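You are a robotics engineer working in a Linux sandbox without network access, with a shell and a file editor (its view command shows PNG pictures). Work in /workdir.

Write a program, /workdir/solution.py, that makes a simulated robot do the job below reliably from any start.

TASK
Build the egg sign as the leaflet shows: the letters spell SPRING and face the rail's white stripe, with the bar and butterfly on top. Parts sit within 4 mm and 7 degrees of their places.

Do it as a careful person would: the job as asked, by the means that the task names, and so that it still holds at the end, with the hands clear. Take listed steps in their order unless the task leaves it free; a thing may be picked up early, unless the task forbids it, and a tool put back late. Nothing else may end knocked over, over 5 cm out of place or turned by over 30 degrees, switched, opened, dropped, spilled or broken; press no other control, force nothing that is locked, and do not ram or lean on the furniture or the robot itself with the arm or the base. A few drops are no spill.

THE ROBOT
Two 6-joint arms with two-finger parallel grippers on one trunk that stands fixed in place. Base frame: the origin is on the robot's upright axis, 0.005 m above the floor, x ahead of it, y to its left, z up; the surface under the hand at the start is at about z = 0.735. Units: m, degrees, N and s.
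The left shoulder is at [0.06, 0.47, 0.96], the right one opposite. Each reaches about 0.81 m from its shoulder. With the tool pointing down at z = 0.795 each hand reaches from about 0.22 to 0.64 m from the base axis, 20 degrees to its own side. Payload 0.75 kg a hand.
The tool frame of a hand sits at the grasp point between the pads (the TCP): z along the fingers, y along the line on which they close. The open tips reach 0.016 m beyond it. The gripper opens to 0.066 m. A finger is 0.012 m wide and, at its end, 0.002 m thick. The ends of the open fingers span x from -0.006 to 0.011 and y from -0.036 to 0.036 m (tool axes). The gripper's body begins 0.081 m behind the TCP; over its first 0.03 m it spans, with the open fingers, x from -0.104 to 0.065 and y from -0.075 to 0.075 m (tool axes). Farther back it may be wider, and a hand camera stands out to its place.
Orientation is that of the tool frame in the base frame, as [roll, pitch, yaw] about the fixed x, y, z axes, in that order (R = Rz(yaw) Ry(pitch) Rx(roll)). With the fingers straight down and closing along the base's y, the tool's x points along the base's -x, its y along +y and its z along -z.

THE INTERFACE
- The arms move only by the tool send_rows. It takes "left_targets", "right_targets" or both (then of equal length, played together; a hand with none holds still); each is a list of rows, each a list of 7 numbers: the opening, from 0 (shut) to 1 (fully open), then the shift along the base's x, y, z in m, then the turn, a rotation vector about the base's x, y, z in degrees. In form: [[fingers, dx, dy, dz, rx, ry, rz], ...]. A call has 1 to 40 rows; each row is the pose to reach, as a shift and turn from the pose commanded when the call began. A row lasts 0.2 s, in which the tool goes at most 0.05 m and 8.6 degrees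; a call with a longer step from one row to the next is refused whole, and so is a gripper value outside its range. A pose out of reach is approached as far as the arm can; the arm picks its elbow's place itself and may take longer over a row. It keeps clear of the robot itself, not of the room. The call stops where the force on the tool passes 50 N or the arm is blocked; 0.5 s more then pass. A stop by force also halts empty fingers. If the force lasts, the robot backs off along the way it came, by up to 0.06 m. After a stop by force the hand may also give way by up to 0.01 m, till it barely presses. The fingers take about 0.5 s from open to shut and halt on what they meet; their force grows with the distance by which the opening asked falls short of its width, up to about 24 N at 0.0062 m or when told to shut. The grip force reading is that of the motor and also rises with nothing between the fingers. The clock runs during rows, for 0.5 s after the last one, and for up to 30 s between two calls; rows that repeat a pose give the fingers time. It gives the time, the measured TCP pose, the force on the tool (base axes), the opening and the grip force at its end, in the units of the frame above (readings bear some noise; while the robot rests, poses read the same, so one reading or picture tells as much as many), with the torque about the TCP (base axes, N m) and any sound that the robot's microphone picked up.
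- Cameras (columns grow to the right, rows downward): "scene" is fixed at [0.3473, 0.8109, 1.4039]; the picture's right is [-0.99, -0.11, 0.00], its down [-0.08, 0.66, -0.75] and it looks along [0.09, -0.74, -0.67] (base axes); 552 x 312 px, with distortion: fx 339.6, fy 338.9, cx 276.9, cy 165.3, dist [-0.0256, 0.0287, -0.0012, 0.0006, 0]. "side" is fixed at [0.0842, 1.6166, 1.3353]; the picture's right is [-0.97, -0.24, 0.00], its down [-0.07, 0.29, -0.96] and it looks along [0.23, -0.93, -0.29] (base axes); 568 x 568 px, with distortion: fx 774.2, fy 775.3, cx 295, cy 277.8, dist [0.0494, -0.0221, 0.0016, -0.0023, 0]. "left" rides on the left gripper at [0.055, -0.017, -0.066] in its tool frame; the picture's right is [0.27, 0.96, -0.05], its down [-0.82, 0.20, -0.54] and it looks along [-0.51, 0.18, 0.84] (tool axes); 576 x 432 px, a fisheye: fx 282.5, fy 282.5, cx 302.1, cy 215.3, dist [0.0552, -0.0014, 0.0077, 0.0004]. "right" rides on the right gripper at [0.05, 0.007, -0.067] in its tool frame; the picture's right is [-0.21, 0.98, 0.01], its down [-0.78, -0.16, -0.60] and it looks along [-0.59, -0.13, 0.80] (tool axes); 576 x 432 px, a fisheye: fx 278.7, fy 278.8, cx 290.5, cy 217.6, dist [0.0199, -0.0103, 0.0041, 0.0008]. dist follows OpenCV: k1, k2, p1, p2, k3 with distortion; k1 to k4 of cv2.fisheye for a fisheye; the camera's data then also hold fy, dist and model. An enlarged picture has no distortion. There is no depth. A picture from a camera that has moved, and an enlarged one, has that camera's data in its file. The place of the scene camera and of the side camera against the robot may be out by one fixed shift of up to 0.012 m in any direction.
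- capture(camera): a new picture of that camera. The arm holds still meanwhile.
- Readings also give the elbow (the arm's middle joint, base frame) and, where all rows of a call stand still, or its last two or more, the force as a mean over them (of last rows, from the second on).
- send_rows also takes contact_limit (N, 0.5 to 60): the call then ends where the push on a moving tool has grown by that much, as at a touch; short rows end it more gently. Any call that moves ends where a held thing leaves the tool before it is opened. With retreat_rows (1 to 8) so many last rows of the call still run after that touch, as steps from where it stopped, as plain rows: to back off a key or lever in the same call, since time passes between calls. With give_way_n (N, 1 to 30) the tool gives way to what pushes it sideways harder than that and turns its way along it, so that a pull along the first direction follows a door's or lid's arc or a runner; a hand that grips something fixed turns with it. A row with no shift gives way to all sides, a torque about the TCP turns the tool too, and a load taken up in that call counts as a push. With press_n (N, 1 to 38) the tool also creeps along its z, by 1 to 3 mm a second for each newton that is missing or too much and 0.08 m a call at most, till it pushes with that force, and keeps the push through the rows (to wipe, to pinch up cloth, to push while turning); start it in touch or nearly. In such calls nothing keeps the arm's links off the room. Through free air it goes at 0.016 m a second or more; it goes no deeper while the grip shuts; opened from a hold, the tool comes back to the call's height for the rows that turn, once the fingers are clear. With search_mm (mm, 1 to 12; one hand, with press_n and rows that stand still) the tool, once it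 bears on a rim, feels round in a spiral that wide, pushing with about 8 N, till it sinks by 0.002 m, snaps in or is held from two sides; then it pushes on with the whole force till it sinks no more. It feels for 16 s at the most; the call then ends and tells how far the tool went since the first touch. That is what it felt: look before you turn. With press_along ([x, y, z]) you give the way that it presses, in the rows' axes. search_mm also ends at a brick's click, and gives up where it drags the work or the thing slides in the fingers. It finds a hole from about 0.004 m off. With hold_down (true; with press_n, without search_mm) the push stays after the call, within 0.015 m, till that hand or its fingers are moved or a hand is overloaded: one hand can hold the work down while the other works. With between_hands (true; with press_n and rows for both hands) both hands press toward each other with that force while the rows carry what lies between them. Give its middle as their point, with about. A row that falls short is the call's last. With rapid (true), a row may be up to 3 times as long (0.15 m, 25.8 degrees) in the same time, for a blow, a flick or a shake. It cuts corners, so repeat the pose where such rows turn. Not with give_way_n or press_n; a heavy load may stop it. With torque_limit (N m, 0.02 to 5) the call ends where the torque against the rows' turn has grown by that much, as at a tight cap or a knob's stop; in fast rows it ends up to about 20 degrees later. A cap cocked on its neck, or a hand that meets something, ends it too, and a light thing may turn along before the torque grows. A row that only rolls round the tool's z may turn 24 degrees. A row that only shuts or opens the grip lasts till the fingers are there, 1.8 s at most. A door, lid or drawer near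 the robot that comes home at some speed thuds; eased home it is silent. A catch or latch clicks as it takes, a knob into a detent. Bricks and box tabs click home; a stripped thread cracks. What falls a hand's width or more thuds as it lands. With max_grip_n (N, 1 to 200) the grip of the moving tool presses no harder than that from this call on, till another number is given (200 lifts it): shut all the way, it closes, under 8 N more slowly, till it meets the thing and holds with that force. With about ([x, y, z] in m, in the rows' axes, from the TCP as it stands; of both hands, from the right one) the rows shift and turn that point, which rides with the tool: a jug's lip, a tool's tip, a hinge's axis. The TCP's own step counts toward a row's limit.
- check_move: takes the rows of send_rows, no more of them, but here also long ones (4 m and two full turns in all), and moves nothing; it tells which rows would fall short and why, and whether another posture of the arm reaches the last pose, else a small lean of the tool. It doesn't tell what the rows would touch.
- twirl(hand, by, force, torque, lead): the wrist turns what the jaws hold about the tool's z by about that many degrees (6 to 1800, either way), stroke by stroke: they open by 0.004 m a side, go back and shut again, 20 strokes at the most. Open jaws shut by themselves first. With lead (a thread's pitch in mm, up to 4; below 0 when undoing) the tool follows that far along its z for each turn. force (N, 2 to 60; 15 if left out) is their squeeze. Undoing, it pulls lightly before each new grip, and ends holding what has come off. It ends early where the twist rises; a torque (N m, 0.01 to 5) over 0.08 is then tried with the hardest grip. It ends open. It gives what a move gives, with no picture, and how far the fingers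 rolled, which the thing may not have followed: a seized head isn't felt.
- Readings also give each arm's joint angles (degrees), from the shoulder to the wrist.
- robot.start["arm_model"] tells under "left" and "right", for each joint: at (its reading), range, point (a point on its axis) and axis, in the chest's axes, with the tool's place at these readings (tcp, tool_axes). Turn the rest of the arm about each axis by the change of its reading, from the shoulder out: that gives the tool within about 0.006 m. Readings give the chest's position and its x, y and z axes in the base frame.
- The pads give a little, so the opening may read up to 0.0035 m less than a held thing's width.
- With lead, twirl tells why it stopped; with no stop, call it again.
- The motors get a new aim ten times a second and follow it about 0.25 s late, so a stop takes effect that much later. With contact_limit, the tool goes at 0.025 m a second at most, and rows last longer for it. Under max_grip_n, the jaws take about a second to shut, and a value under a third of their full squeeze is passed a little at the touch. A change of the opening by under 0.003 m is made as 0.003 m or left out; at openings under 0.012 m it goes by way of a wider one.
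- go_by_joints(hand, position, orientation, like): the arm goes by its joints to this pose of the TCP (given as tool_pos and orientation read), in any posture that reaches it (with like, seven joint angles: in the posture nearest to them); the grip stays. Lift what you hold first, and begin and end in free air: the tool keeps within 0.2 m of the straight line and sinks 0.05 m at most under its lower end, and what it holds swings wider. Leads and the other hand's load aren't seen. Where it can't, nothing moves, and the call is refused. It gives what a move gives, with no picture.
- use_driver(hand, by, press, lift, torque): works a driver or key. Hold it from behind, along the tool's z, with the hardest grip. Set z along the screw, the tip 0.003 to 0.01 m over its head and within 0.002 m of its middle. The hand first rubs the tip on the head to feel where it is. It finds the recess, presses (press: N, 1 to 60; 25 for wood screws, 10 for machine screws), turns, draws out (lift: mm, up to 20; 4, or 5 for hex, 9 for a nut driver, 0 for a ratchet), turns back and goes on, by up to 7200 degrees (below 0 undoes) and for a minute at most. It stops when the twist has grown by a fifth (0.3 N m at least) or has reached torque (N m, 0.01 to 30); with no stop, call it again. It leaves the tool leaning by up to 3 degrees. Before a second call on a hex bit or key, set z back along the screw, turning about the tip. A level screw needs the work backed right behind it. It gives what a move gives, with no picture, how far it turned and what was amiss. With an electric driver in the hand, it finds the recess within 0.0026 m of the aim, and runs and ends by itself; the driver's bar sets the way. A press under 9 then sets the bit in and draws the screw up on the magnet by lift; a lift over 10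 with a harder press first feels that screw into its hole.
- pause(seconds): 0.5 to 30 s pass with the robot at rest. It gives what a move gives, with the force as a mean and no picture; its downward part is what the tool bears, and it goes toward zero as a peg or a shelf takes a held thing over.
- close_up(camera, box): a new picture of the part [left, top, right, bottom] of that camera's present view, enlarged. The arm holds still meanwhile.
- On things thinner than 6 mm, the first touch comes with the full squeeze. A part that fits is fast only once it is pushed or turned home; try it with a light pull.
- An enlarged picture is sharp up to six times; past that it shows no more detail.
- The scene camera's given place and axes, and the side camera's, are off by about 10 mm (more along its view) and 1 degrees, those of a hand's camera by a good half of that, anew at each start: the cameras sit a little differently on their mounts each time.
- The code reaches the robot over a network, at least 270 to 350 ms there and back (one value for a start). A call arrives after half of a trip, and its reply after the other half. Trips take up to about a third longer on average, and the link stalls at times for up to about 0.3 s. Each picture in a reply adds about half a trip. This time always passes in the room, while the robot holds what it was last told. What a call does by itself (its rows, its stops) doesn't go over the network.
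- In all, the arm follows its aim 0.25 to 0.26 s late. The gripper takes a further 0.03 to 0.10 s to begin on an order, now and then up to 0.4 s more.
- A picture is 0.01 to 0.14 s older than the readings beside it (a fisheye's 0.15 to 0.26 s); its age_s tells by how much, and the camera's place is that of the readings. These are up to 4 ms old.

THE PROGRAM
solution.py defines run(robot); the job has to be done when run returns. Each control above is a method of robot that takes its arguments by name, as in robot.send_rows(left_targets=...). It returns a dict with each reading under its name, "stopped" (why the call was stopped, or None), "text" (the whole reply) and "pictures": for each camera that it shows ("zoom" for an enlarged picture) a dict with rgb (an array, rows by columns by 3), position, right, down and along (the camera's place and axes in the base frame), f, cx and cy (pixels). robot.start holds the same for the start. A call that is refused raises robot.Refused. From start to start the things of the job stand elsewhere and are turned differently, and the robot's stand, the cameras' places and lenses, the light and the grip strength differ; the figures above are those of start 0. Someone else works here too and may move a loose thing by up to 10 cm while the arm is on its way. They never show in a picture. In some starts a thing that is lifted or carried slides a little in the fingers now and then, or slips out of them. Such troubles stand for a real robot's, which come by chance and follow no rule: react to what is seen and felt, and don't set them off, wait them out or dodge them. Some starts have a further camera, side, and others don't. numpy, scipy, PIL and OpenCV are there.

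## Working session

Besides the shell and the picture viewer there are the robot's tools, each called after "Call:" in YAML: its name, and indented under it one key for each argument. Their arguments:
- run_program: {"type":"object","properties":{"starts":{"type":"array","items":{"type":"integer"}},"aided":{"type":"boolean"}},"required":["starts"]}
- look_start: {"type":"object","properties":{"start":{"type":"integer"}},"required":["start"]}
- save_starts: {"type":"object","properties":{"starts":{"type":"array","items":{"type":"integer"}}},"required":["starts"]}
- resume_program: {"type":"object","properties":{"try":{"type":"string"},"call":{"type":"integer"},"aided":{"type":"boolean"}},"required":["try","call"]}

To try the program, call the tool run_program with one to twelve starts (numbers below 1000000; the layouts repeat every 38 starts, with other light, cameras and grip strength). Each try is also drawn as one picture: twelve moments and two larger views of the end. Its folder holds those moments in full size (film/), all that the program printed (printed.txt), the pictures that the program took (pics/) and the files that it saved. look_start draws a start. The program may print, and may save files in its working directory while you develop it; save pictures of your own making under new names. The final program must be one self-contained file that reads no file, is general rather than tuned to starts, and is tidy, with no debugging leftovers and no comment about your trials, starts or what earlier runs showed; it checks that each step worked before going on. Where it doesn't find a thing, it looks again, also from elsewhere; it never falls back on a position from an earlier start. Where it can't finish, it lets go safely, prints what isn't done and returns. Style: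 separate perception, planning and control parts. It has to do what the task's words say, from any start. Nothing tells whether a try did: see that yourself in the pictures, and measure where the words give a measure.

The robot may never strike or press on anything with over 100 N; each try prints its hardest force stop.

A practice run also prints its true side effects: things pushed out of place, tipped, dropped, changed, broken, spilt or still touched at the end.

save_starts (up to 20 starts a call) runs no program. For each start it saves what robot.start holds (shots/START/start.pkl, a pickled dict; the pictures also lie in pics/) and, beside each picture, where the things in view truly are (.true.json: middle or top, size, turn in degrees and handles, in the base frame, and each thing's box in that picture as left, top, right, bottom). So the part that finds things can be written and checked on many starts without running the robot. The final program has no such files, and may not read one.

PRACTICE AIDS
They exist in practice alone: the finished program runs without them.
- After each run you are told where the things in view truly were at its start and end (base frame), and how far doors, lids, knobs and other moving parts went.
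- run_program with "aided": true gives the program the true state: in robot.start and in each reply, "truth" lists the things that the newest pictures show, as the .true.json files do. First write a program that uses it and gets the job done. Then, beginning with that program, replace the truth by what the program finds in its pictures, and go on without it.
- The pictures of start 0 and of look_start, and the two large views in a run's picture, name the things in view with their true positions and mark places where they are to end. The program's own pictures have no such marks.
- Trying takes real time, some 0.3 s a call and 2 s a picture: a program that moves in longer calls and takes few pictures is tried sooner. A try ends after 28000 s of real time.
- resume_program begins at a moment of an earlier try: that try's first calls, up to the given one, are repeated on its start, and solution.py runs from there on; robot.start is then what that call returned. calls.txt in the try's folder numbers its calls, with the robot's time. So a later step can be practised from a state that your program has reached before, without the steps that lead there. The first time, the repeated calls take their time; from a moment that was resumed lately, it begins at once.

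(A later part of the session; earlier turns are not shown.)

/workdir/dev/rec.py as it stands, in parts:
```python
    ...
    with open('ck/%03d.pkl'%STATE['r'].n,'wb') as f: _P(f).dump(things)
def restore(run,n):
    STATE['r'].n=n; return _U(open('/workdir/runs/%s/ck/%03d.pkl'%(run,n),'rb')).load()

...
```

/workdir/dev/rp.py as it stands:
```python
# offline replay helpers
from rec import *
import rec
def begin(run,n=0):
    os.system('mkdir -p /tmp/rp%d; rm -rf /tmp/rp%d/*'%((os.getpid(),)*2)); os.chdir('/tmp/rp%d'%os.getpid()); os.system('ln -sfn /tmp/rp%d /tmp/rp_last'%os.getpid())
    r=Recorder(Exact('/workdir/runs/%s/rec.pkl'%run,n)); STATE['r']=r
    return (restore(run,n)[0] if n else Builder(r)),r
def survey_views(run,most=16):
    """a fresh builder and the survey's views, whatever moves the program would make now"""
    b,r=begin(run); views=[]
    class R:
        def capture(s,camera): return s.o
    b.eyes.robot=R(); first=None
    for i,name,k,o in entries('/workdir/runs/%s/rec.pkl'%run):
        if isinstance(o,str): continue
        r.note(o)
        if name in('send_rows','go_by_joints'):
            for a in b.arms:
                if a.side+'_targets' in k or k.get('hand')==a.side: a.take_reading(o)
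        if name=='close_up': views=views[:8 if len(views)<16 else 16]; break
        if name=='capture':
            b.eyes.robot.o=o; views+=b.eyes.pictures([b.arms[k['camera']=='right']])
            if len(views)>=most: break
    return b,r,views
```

```bash
cd /workdir && cat src/e_see.py
```

```text
# ====================================================================== perception: the things

TABLE_HEIGHT = 0.735
EGG_PAINTS = ('pink', 'yellow', 'blue', 'green', 'purple', 'orange')
CELL = 5 * MM
GRID = np.stack(np.meshgrid(np.arange(0.15, 0.95, CELL), np.arange(-0.8, 0.8, CELL), indexing='ij'), -1)
HALF_TURN = turn(Z * np.pi)
NEARBY = box(*[np.arange(-48, 49, 4) * MM] * 3)
RAIL_TOP = box(np.linspace(-165, 165, 12), (-25, 25), [RAIL_SIZE[2]])


def sliding(mm, degrees):
    return spreads((mm, mm, 0), (0, 0, degrees))


def play(part):
    """How far a part can stir in its seat."""
    levers = np.array([norm(np.cross(axis, part.shape.corners)).max() for axis in (X, Y, Z)])
    return spreads((0.5, 0.5, 0.3), np.minimum((0.7, 0.7, 2), 60 / levers))


JOINT_DOUBT = np.r_[1.3, 1.0, 1.0, 4, 2, 4, 0, 0.5, 0.5, 0.3, 0.3, 0] * DEG


class World:
    """The things of the job, and which of them have a known place."""

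    def __init__(self):
        self.scale = Numbers([1.0])
        self.table = Frame(shift(z=TABLE_HEIGHT))
        self.rail = Body('rail', rail_shape(), self.scale)
        self.letter_board = Body('letter board', letter_board_shape(), self.scale)
        self.spindle_board = Body('spindle board', spindle_board_shape(), self.scale)
        self.eggs = [Body('egg ' + letter, egg_shape(paint), self.scale) for letter, paint in zip(WORD, EGG_PAINTS)]
        self.spindles = [Body('spindle %d' % number, spindle_shape(), self.scale) for number in (1, 2)]
        self.bar = Body('bar', bar_shape(), self.scale)
        self.butterfly = Body('butterfly', butterfly_shape(), self.scale)
        self.bases = [self.rail, self.letter_board, self.spindle_board]
        self.small_parts = [*self.eggs, *self.spindles, self.butterfly]
        self.two_sided = {*self.eggs, self.bar}
        self.known = []

    @property
    def height(self):
        return self.table.position[2]

    def group(self, body):
        """A body and all that stands on it."""
        return [body] + [other for other in self.known if other is not body and other.rides_on(body)]

    def occupant(self, seat):
        return next((body for body in self.known if body.carrier is seat.body and (body.parent.place == seat.place).all()), None)

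    def overlaps(self, body):
        """Whether a body would cut into the table or into another one."""
        core = carry(body.drawing, body.shape.core)
        gaps = [core[:, 2] - self.height] + [other.clearance(core) for other in self.known if other is not body]
        return (np.array(gaps) < -3 * MM).mean(1).max() > 0.3


def top_view(views, paint, height, others):
    """How much each cell of the grid looks like the paint at that height, and which cells are seen."""
    points = level(GRID.reshape(-1, 2), height)
    total, count = np.zeros((2, len(points)), np.float32)
    for view in views:
        seen = view.sees(points, others)
        total[seen] += likeness(sample(view.image, view.project(points[seen])), paint)
        count += seen
    return (total / np.maximum(count, 1)).reshape(GRID.shape[:2]), np.minimum(count, 1).reshape(GRID.shape[:2])


def patches(like, seen, footprint):
    """The best places for a patch of this outline in a top view, as (score, pose)."""
    planes = ConvexHull(footprint).equations
    reach = int((norm(footprint).max() + 25 * MM) / CELL)
    offsets = np.stack(np.meshgrid(*[np.arange(-reach, reach + 1) * CELL] * 2, indexing='ij'), -1)
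    best, best_yaw = np.zeros((2, *like.shape))
    for yaw in np.arange(0, 180, 4) * DEG:
        outside = beyond(planes, offsets @ about_z(yaw)[:2, :2])
        means = []
        for mask in (outside < -1 * MM, (outside > 4 * MM) & (outside < 22 * MM)):
            kernel = np.float32(mask / mask.sum())
            means += [cv2.filter2D(image, -1, kernel, borderType=cv2.BORDER_CONSTANT) for image in (like, seen)]
        inner, inner_seen, ring, ring_seen = np.maximum(means, 1e-3)
        score = (inner / inner_seen - ring / ring_seen) * np.sqrt(inner_seen)
        score[np.minimum(inner_seen, ring_seen) < 0.5] = 0
        best_yaw[score > best] = yaw
        best = np.maximum(best, score)
    found = []
    for _ in range(4):
        cell = np.unravel_index(best.argmax(), best.shape)
        found.append((best[cell], flat_pose(*GRID[cell], best_yaw[cell])))
        best[norm(GRID - GRID[cell]) < 0.4 * reach * CELL] = 0
    return found


def slipped(part, degrees, xs, zs):
    """The poses of a held part after it has swung between the pads by these angles and slid by these millimetres."""
    pad = part.parent.pose @ shift(*PAD)
    slips = poses(about_y(np.array(degrees) * DEG), np.zeros(3))[:, None] @ poses(np.eye(3), box(xs, [0], zs) * MM)
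    return pad @ slips.reshape(-1, 4, 4) @ inverse(pad) @ part.pose


def strange_specks(view, bodies, width):
    """From 0 to 1, how much each pixel belongs to a speck, less than so many pixels wide, that differs both from
    the table round it and from the known bodies seen there."""
    def covered_by(body):
        hidden = body.hides(view.camera.position, ends, 3).reshape(pixels.shape[:2])
        return cv2.resize(np.uint8(hidden), view.size) > 0

    pixels = np.stack(np.meshgrid(*(np.arange(1, size, 3) for size in view.size)), -1)
    ends = carry(view.camera.pose, 2 * view.rays(pixels.reshape(-1, 2)))
    bare = likeness(view.image, PAINTS['table']) ** 2 + 1e-4
    table = cv2.blur(view.image * bare[..., None], (2 * width,) * 2) / cv2.blur(bare, (2 * width,) * 2)[..., None]
    odd = norm(np.log((view.image + 0.02) / (table + 0.02))) / 0.2
    for covered in map(covered_by, bodies):
        if covered.sum() > 20:
            off = chroma(view.image[covered])
            off -= np.median(off, axis=0)
            usual = np.cov(off[norm(off) <= np.percentile(norm(off), 70)].T) + 0.008 ** 2 * np.eye(2)
            odd[covered] = np.minimum(odd[covered], np.sqrt((off @ inverse(usual) * off).sum(1)) / 4)
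    specks = cv2.morphologyEx(np.float32(1 - 1 / (1 + odd ** 4)), cv2.MORPH_TOPHAT, np.ones((width, width), np.uint8))
    return specks * ~np.any([covered_by(body) for body in view.covers], axis=0)


class Hunt:
    """Seeks a small part that may be turned any way, by how well its surface would cover specks of its paints."""

    def __init__(self, part, views, known):
        self.part, self.views = part, views
        self.random = np.random.default_rng(0)
        self.specks = {}
        for view in views:
            width = int(min(0.06 * view.focal[0] / norm(view.camera.position - part.position), 400)) | 1
            strange = strange_specks(view, [body for body in known if body is not part], width)
            for paint in part.shape.skin:
                like = likeness(view.image, paint_of(part, paint))
                other = 1 - np.maximum(like, likeness(view.image, PAINTS['black']))
                self.specks[view, paint] = np.pad((like * strange - 0.3 * other)[1:-1, 1:-1], 1)

    def rate(self, places):
        total = np.zeros(len(places))
        for (view, paint), specks in self.specks.items():
            points, normals = self.part.shape.skin[paint]
            sight = np.einsum('nij,ni->nj', places[:, :3, :3], unit(view.camera.position - places[:, :3, 3]))
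            covered = sample(specks, view.project(carry_each(places, points * self.part.mm)))
            total += (covered * np.maximum(sight @ normals.T, 0)).mean(1) * (4 if paint in EGG_PAINTS else 1)
        return total

    def near(self, spot, paint):
        """The likeliest pose that has this paint at this spot: the best of many random ones, improved step by step."""
        part = self.part
        turned = Rotation.from_quat(self.random.normal(size=(1500, 4)))
        points = self.random.choice(part.shape.skin[paint][0], len(turned)) * part.mm
        places = poses(turned.as_matrix(), spot - turned.apply(points))
        scores = self.rate(places)
        middle = shift(*(part.shape.core.mean(0) * part.mm))
        for stride in np.geomspace(1, 0.2, 60):
            keep = np.argsort(-scores)[:int(80 * stride)]
            places, scores = places[keep], scores[keep]
            steps = self.random.normal(size=(len(keep), 6)) * spreads(5, 18) * stride
            stirred = poses(Rotation.from_rotvec(steps[:, 3:]).as_matrix(), steps[:, :3])
            tried = places @ middle @ stirred @ inverse(middle)
            rated = self.rate(tried)
            places[rated > scores] = tried[rated > scores]
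            scores = np.maximum(rated, scores)
        return places[scores.argmax()]

    def among(self, spots):
        """Likely poses at those of these spots where the views agree on a speck."""
        places = []
        for paint in self.part.shape.skin:
            odds = sum(sample(cv2.blur(self.specks[view, paint], (5, 5)), view.project(spots)) for view in self.views)
            for _ in range(5):
                spot = spots[odds.argmax()]
                places.append(self.near(spot, paint))
                odds[norm(spots - spot) < 25 * MM] = -np.inf
        return np.array(places)[np.argsort(-self.rate(np.array(places)))[:5]]

    def in_hand(self):
        """The likeliest poses between the pads that hold the part."""
        places = slipped(self.part, np.arange(0, 360, 10), np.arange(-24, 25, 3), np.arange(-24, 25, 3))
        places, scores = places.reshape(36, -1, 4, 4), self.rate(places).reshape(36, -1)
        return [places[k, scores[k].argmax()] for k in np.argsort(-scores.max(1))[:8]]


class Eyes:
    """Takes pictures with the hands' cameras and keeps the world and the arms' calibration up to date."""

    def __init__(self, arms, world):
        self.world = world
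        self.belief = Belief()
        self.belief.doubt(world.scale, [0.05])
        self.belief.doubt(world.table, spreads((0, 0, 10), (0.05, 0.05, 0)))
        for arm in arms:
            arm.errors.state = np.zeros(12)
            self.belief.doubt(arm.errors, JOINT_DOUBT)
            self.belief.doubt(arm.mount, spreads((4, 4, 9), 0.6))
        self.stances = {}

    # ---- pictures

    def picture(self, arm):
        last, stance = self.stances.get(arm), arm.stance
        if last is not stance:
            self.belief.drop(last)
            self.belief.doubt(stance, spreads(0.25, 0.04))
            travel = norm(stance.angles - last.angles) if last else 0.0
            self.belief.doubt(arm.errors, np.r_[1, 1, 1, 2, 2, 2, np.zeros(6)] * 0.08 * DEG * np.sqrt(travel))
            self.stances[arm] = stance
        picture = arm.robot.capture(camera=arm.side)['pictures'][arm.side]
        view = View(picture, stance.camera, stance.bodies[:3] + arm.other.stance.bodies)
        if last is None:
            self.fit([view], stance.fingers)
        return view

    def close_up(self, arm, wide, points):
        """An enlarged picture of these points, in a list; none where they are out of sight."""
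        pixels = wide.project(points)
        middle = (pixels.min(0) + pixels.max(0)) / 2
        half = np.clip(np.ptp(pixels, axis=0).max() / 2 + 8, 40, 160)
        if not wide.contains(middle):
            return []
        middle = np.clip(middle, half, wide.size - half)
        reply = arm.robot.close_up(camera=arm.side, box=np.r_[middle - half, middle + half].tolist())
        return [View(reply['pictures']['zoom'], wide.camera, wide.covers, wide)]

    def pictures(self, arms, subjects=()):
        views = []
        for arm in arms:
            wide = self.picture(arm)
            views += [wide] + [view for points in subjects for view in self.close_up(arm, wide, points)]
        return views

    # ---- following what is known

    def fit(self, views, bodies):
        return Fit(self.belief, list(itertools.product(views, bodies)), self.world.known).run()

    def place(self, body, where, parent, spread):
        body.put(where, parent)
        self.belief.renew(body, spread)
        if body not in self.world.known:
            self.world.known.append(body)

    def jostle(self, body):
        """Allows for a touch, which may have shifted the body and what it stands on."""
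        while body.carrier is not None:
            self.belief.doubt(body, play(body))
            body = body.carrier
        self.belief.doubt(body, sliding(1.5, 0.7))

    def loosen(self, part, mm, degrees):
        """Allows for a held part having slid between the pads and swung round the line on which they close."""
        tool = inverse(part.state)
        axes, pad = tool[:3, :3].T, carry(tool, PAD)
        self.belief.doubt(part, spreads(mm * np.array([1, 0.3, 1]), degrees * np.array([0.2, 1, 0.2])),
                          np.block([[axes, 0 * axes], [np.cross(pad, axes), axes]]))

    def turn_over(self, body, half_turn):
        """Corrects which way round a body of even outline is thought to be."""
        body.state = body.state @ half_turn
        signs = np.ones(len(self.belief.covariance))
        signs[self.belief.places()[body]] = np.tile(half_turn.diagonal()[:3].round(), 2)
        self.belief.covariance = self.belief.covariance * np.outer(signs, signs)

    def forget(self, body):
        self.belief.drop(body)
        if body in self.world.known:
            self.world.known.remove(body)

    def update(self, views, wanted):
        """Fits the known things to new pictures. Those of the wanted ones that aren't where they were are sought
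        anew; gives those that weren't found."""
        world = self.world
        for body in world.known:
            if body.parent is world.table:
                self.belief.doubt(body, sliding(0.3, 0.1) * (1 if any(other.rides_on(body) for other in wanted) else 3))
        before = self.belief.snapshot()
        fit = self.fit(views, world.known)
        scores = {body: fit.agreement(world.group(body)) for body in world.known if body.carrier is None or body in wanted}
        log('scores', **{body.name[:3]: '%.0f/%d' % (100 * share, count) for body, (share, count) in scores.items() if count})
        amiss = [body for body, (share, count) in scores.items() if count > 0 and share < 0.72]
        if amiss:
            self.belief.restore(before)
            self.fit(views, [body for body in world.known if not any(map(body.rides_on, amiss))])
        lost = []
        for body in amiss:
            share, count = scores[body]
            if not any(other.rides_on(body) for other in wanted):
                if count > 150 and share < 0.3 and body in world.bases:
                    self.find(body, views, 0.85)
            elif count > 40 and body.carrier not in amiss and not self.find_again(body, views, max(share + 0.05, 0.73)):
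                if share > 0.52:
                    self.fit(views, world.group(body))
                else:
                    lost.append(body)
        return lost

    def find_again(self, body, views, least):
        """Seeks a body higher in its seat, shifted between the fingers or elsewhere on the table."""
        world = self.world
        if body.carrier is not None:
            places = [shift(z=height * MM) @ body.pose for height in (0, 5, 10, 15)]
        elif body in world.small_parts:
            hunt = Hunt(body, views, world.known)
            places = hunt.among(body.middle + NEARBY) if body.parent is world.table else hunt.in_hand()
        elif body.parent is not world.table:
            places = slipped(body, range(-30, 31, 5), (0, -14, 14), [0])
        else:
            return self.find(body, views, least)
        return self.choose(body, views, [(1.0, where) for where in places], body.parent, spreads(3, 4), least)

    # ---- finding

    def guesses(self, body, views):
        """Sizes and poses at which a patch of the body's paint and outline is seen, the likeliest first."""
        world = self.world
        sizes = (1.0, 0.95, 1.05, 0.9, 1.1) if self.belief.spread(world.scale)[0] > 0.04 else (1.0,)
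        others = [other for other in world.known if not other.rides_on(body)]
        rolled = [shift(z=18 * body.mm) @ turn(X * roll * DEG) for roll in (0, 30, 60, 90)]
        found = []
        for rest in rolled if body is world.bar else [np.eye(4)]:
            corners = carry(rest, body.shape.corners * body.mm)
            middle = (corners.min(0) + corners.max(0))[:2] / 2
            top = carry(rest, body.shape.pieces[0][3] * body.mm)[:, 2].max()
            maps = top_view(views, paint_of(body), world.height + top, others)
            for score, where in patches(*maps, corners[:, :2] - middle):
                found += [(score, world.table.pose @ where @ spin @ shift(*-middle) @ rest) for spin in turns(2)]
        found.sort(key=lambda guess: -guess[0])
        return [(size, where) for score, where in found[:16] if score > max(0.25, 0.7 * found[0][0]) for size in sizes]

    def plausible(self, body, views):
        """Rules out a body that cuts into another one, and a rail whose stripe isn't seen on its side."""
        def lightness(y):
            points = carry(body.drawing, box(np.linspace(-150, 150, 60), [y], [RAIL_SIZE[2] + 1]))
            colours = self.colours(views, points, self.world.known)
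            return np.median(colours) if len(colours) > 10 else np.nan

        striped = body is not self.world.rail or lightness(STRIPE[1]) > 1.2 * lightness(-STRIPE[1])
        return striped and not self.world.overlaps(body)

    def choose(self, body, views, guesses, parent, spread, least):
        """Fits a body from each guess and keeps the fit that agrees best. Tells whether any agreed well enough."""
        world = self.world
        before, old = self.belief.snapshot(), (body.state, body.parent)
        best, best_share = None, least
        for size, where in guesses:
            world.scale.state = world.scale.state * size
            body.put(where, parent)
            self.belief.renew(body, spread)
            if parent is world.table:
                self.belief.tie(body, views[-1].camera, spread > 0)
            share, count = self.fit(views, world.group(body)).agreement(world.group(body))
            if share > best_share and count > 40 and self.plausible(body, views):
                best, best_share = self.belief.snapshot(), share
            self.belief.restore(before)
        log('chose', body=body.name, share=best_share, found=best is not None)
        if best is None:
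            body.state, body.parent = old
            return False
        self.belief.restore(best)
        if body not in world.known:
            world.known.append(body)
        return True

    def find(self, body, views, least=None):
        """Seeks the rail, a board or the bar anywhere on the table. The bar need only be found roughly."""
        world = self.world
        spread, enough = (spreads(6, (12, 4, 4)), 0.5) if body is world.bar else (sliding(10, 4), 0.75)
        guesses = self.guesses(body, views) + [(1.0, body.pose)] * (body in world.known)
        return self.choose(body, views, guesses, world.table, spread, least or enough)

    def hunt(self, part, views, spots, least):
        """Seeks a small part that lies any way at one of these spots."""
        guesses = [(1.0, where) for where in Hunt(part, views, self.world.known).among(spots)]
        return self.choose(part, views, guesses, self.world.table, spreads(3, 8), least)

    def find_seated(self, part, views, seats, least=0.78):
        """Seeks a part in these seats, home or stuck on the way."""
        return any(self.choose(part, views, [(1.0, seat.pose @ shift(z=height * MM)) for height in (0, 5, 10, 15)],
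                               seat, spreads((1, 1, 3), 3), least) for seat in seats)

    def find_lie(self, part, views):
        """Finds just how a part lies, which takes close views from two sides: the bar may be rolled, or end elsewhere."""
        if part in self.world.small_parts:
            return self.hunt(part, views, part.middle + NEARBY, 0.75)
        rolls = [turn(X * angle * DEG) for angle in range(0, 360, 30)]
        slides = [shift(x=mm * MM) for mm in range(-72, 73, 9)]
        for changes, least in ((rolls[:6], 0.3), (slides, 0.3), (rolls, 0.75)):
            guesses = [(1.0, part.pose @ change) for change in changes]
            if not self.choose(part, views, guesses, self.world.table, spreads(3, (10, 1, 1)), least):
                return False
        return True

    def calibrate(self, view):
        """Fits an arm's errors to a view of the rail. Its slots repeat, so only a view of all of it will do."""
        rail = self.world.rail
        before, known = self.belief.snapshot(), rail in self.world.known
        good = self.find(rail, [view], 0.82) and view.sees(carry(rail.drawing, RAIL_TOP), []).mean() > 0.9
        if good and known:
            outline = Outline(view, rail, [])
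            self.belief.restore(before)
            fit = Fit(self.belief, [(view, rail)], self.world.known).begin_at(outline).run()
            log('  step', size=norm(fit.values), share=fit.agreement([rail])[0])
            good = fit.agreement([rail])[0] > 0.82 and norm(fit.values) < 5
        if not good:
            self.belief.restore(before)
            if not known:
                self.forget(rail)
        return good

    def colours(self, views, points, bodies=()):
        return np.vstack([sample(view.image, view.project(points[view.sees(points, bodies)])) for view in views])

    def stock(self, board, parts, places, views):
        """Finds by their paints which part stands at which place of a board, and which way round the board is."""
        options = []
        for state in (board.state, board.state @ HALF_TURN):
            board.state = state
            scores = np.zeros((len(parts), len(places)))
            for (row, part), (column, place) in itertools.product(enumerate(parts), enumerate(places)):
                colours = self.colours(views, carry(Seat(board, place).pose, part.shape.core * part.mm))
                scores[row, column] = likeness(colours, paint_of(part)).sum() / max(len(colours), 1)
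            rows, columns = linear_sum_assignment(-scores)
            options.append((scores[rows, columns], columns, state))
        scores, columns, board.state = max(options, key=lambda option: option[0].sum())
        self.belief.doubt(board, sliding(2, 0.5))
        if scores.min() < 0.3:
            return False
        for part, column in zip(parts, columns):
            seat = Seat(board, places[column])
            self.place(part, seat.pose, seat, play(part))
        return True

    def marked_side(self, body, views):
        """Whether an egg's letter or the bar's slot is on the side where it is thought to be (1), on the other
        side (-1), or not to be seen from here (0)."""
        if body is self.world.bar:
            normal, mark = Z, box(np.linspace(-6, 6, 9), np.linspace(-4, 4, 7), [BAR_SIZE[2] / 2])
            ground = box((-22, -18, -14, 14, 18, 22), (-6, 0, 6), [BAR_SIZE[2] / 2])
        else:
            normal, mark = -Y, box(np.linspace(-9, 9, 13), [-4.2], np.linspace(11, 37, 17))
            ground = upright(ellipse(0, 24, 14.5, 20), -4.2)
        votes = 0.0
        others = [other for other in self.world.known if other is not body]
        for view, side in itertools.product(views, (1, -1)):
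            face = body.drawing * np.r_[np.where(normal == 0, 1, side), 1]
            sight = view.camera.position - body.position
            squareness = unit(sight) @ body.pose[:3, :3] @ normal * side
            detail = squareness * view.focal[0] * MM / norm(sight)
            inner, outer = (self.colours([view], carry(face, points), others) for points in (mark, ground))
            if (squareness > 0.3 and detail > 0.5 and len(inner) > 0.8 * len(mark) and len(outer) > 0.5 * len(ground)
                    and np.median(likeness(outer / outer.mean() * 0.4, paint_of(body))) > 0.15):
                dark = (inner.mean(1) < 0.62 * np.median(outer.mean(1))).mean()
                votes += side * min(detail, 2) * np.clip((dark - 0.08) / 0.08, -1, 1)
        return np.sign(votes) * (abs(votes) > 1)

    def correct_side(self, body, views):
        """Like marked_side, and takes note where the mark is on the other side."""
        side = self.marked_side(body, views)
        if side < 0:
            self.turn_over(body, turn((X if body is self.world.bar else Z) * np.pi))
        return side

    def learn_paint(self, body, views):
        others = [other for other in self.world.known if other is not body]
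        colours = self.colours(views, carry(body.drawing, body.shape.core), others)
        paint = PAINTS[body.shape.paint]
        colours = colours[likeness(colours, paint) > 0.15]
        if len(colours) > 10 and body.shape.paint != 'white':
            lightest = 1.25 * np.percentile(colours.mean(1), 80) if body.shape.paint == 'brown' else paint[4]
            leeway = 0.2 if body.shape.paint in EGG_PAINTS else 0.1
            body.paints[body.shape.paint] = (*np.median(chroma(colours), axis=0), leeway, paint[3], lightest)
```

```bash
cd /workdir/dev && cat t32.py main3.py; ls ../runs | grep "^029\|^030" | tr '\n' ' '
```

```text
# replays a search and shows the hunt: run:checkpoint:x,y,z ...
from rp import *
IM=[]
for a in sys.argv[1:]:
    run,n,c=a.split(':'); c=np.array(eval(c)); b,r=begin(run,int(n)); p=b.missing[0]
    def hunt(s,part,views,spots,least):
        h=Hunt(part,views,s.world.known); G=h.among(spots); g=h.near(c,part.shape.paint)
        print(run,len(views),h.rate(G),[int(norm(carry(x,part.shape.core.mean(0)*part.mm)-c)/MM) for x in G],h.rate(g[None]),'desk %.3f'%beyond(b.room.desk,c))
        for v in views[:2]:
            im=draw(v,[]); z=part.shape.corners[:,2]*part.mm
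            for k,T in enumerate([g,*G]): cv2.line(im,*[tuple(x) for x in v.project(carry(T,[(0,0,z.min()),(0,0,z.max())])).astype(int)],(0,0,255) if k else (0,255,0),1)
            IM.extend([im]+[cv2.cvtColor(np.uint8(np.clip(h.specks[v,k]+.5,0,1.5)*170),cv2.COLOR_GRAY2BGR) for k in part.shape.skin])
        raise KeyboardInterrupt
    Eyes.hunt=hunt
    try: b.search(p)
    except KeyboardInterrupt: pass
mont(IM,cols=6,w=330)
# dev: does a few steps only, and lets each part fall (or slip) once on its way, unknown to the program
import sys; sys.path.insert(0,'/workdir/dev')
from rec import *
RESUME=None
def run(robot):
    r=Recorder(robot); STATE['r']=r; STATE['most']=10
    seed=int(r.start['left_tool_pos'][0]*1e4); rng=np.random.default_rng(seed)
    b=restore(*RESUME)[0] if RESUME else Builder(r); glide=Arm.glide; fallen=set()
    def faulty(arm,way,speed=1.,free=True):
        if arm.held is not None and speed==1. and arm.held.name not in fallen and not RESUME:
            fallen.add(arm.held.name)
            way=np.r_[[arm.true_angles()],way]; L=np.r_[0,np.cumsum(sweep(way)+1e-6)]; u=rng.random()*L[-1]
            glide(arm,[*way[1:][L[1:]<u],np.array([np.interp(u,L,c) for c in way.T])])
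            log('== DROP '+arm.held.name,at=arm.held.position.round(3))
            arm.set_fingers(arm.opening+.008); arm.set_fingers(arm.opening+.02); raise Trouble('dropped')
        return glide(arm,way,speed,free)
    Arm.glide=faulty
    try:
        if not RESUME:
            b.survey(); s=b.planner.slide(b.steps); s and b.attempt(b.slide_rail,*s)
            b.some=[b.steps[k] for k in (6+seed%2,*sorted(rng.choice(6,2,replace=False)))]
        Builder.steps_left=lambda s:[t for t in s.some if not t.check()]; Builder.inspect=lambda s:None
        print(b.build()); b.withdraw()
    except KeyboardInterrupt: print('too many troubles')
    except Exception: traceback.print_exc(-2)
    print([s.part.name for s in b.steps if s.done],STATE.get('troubles',0),'troubles',round(time.time()-STATE['t']))
029_start176 029_start188 029_start189 029_start190 029_start191 029_start192 030_start176 030_start191 030_start192 030_start193 030_start194 030_start195 
```

```bash
cd /workdir/dev && export OMP_NUM_THREADS=1 && sed -i 's/^def restore(run,n):/def restore(run,n):\n    dv.Room.walls=(-9,9)/' rec.py && python t32.py 030_start192:78:.335,.171,.746 030_start193:160:.227,.063,.738 030_start194:72:.442,.238,.773 030_start195:328:.48,-.286,.782 2>&1 | tail -20
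```

```text
030_start192 2 [0.624 0.615 0.613 0.607 0.561] [320, 341, 361, 379, 443] [0.562] desk -0.083
030_start193 2 [1.819 1.805 1.802 1.799 1.786] [10, 12, 10, 5, 9] [1.8] desk 0.016
030_start194 2 [0.464 0.44  0.433 0.42  0.408] [315, 192, 267, 246, 176] [0.271] desk -0.117
030_start195 2 [0.867 0.79  0.782 0.758 0.757] [50, 6, 8, 8, 44] [0.853] desk -0.089
```

View /workdir/dev/m.png

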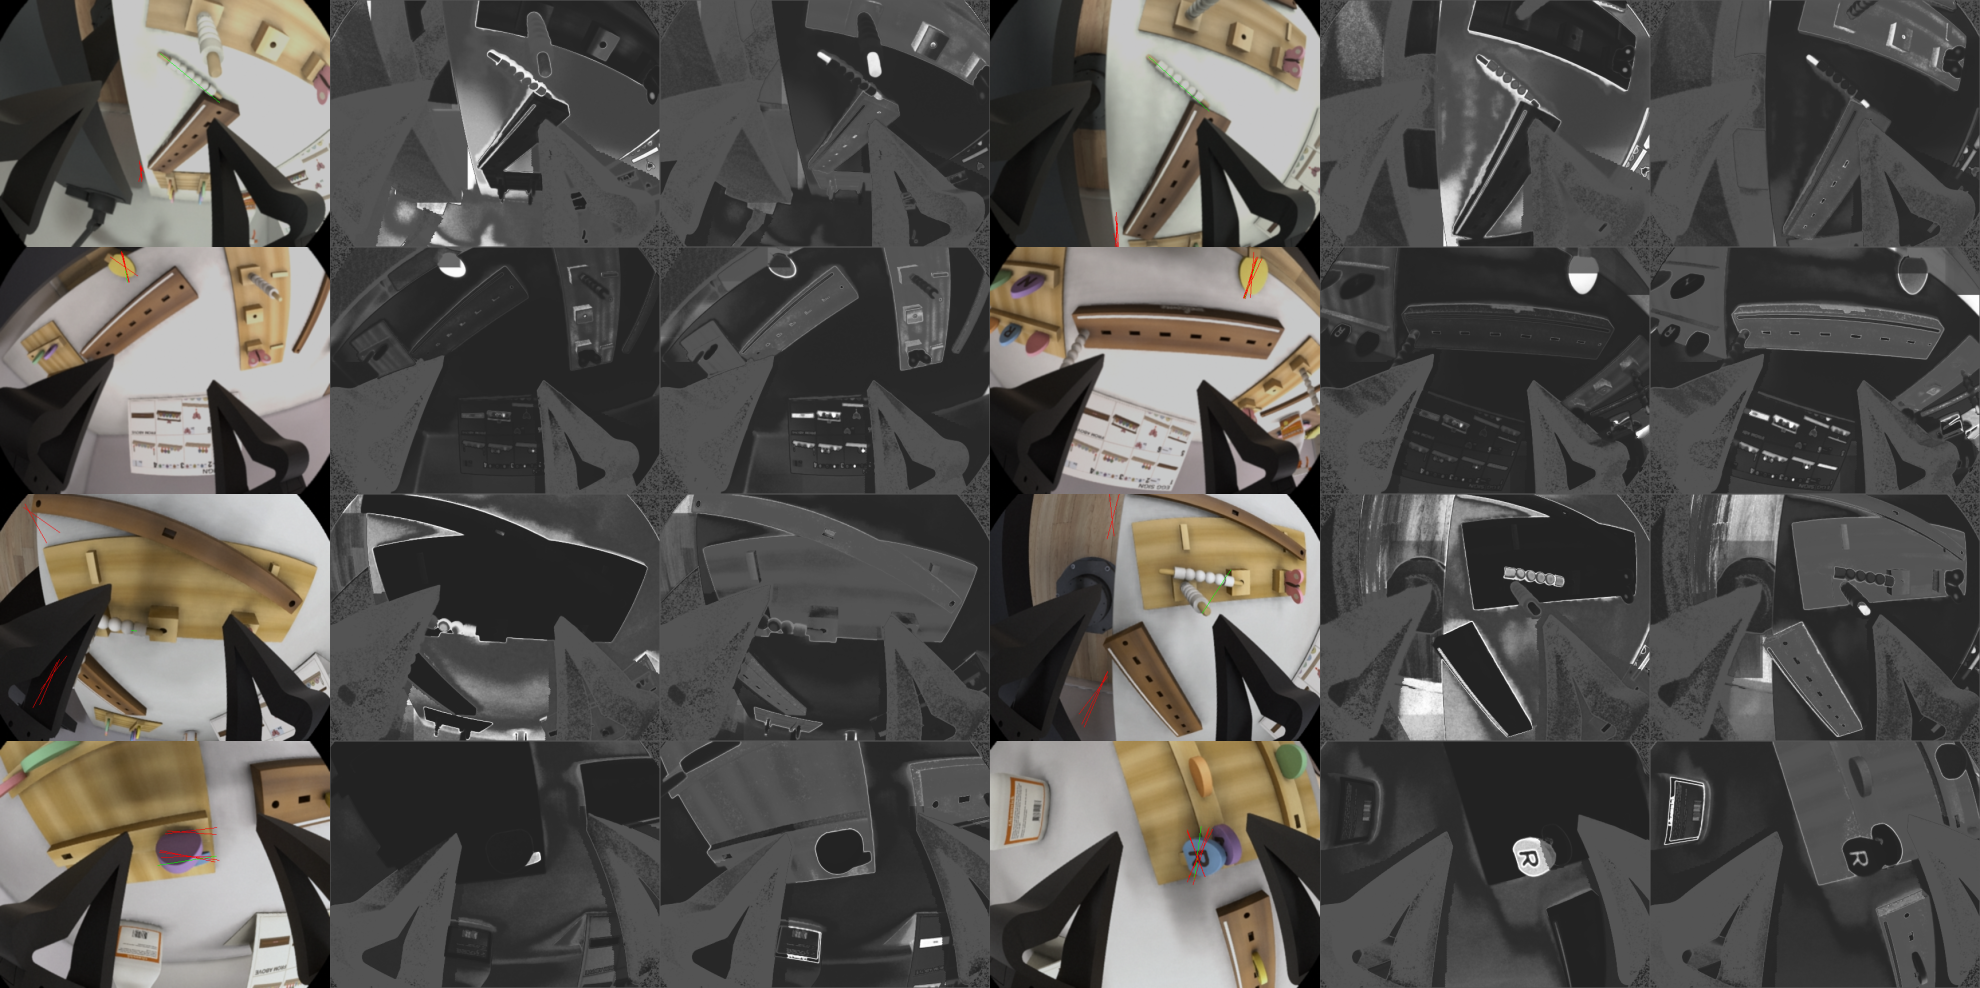

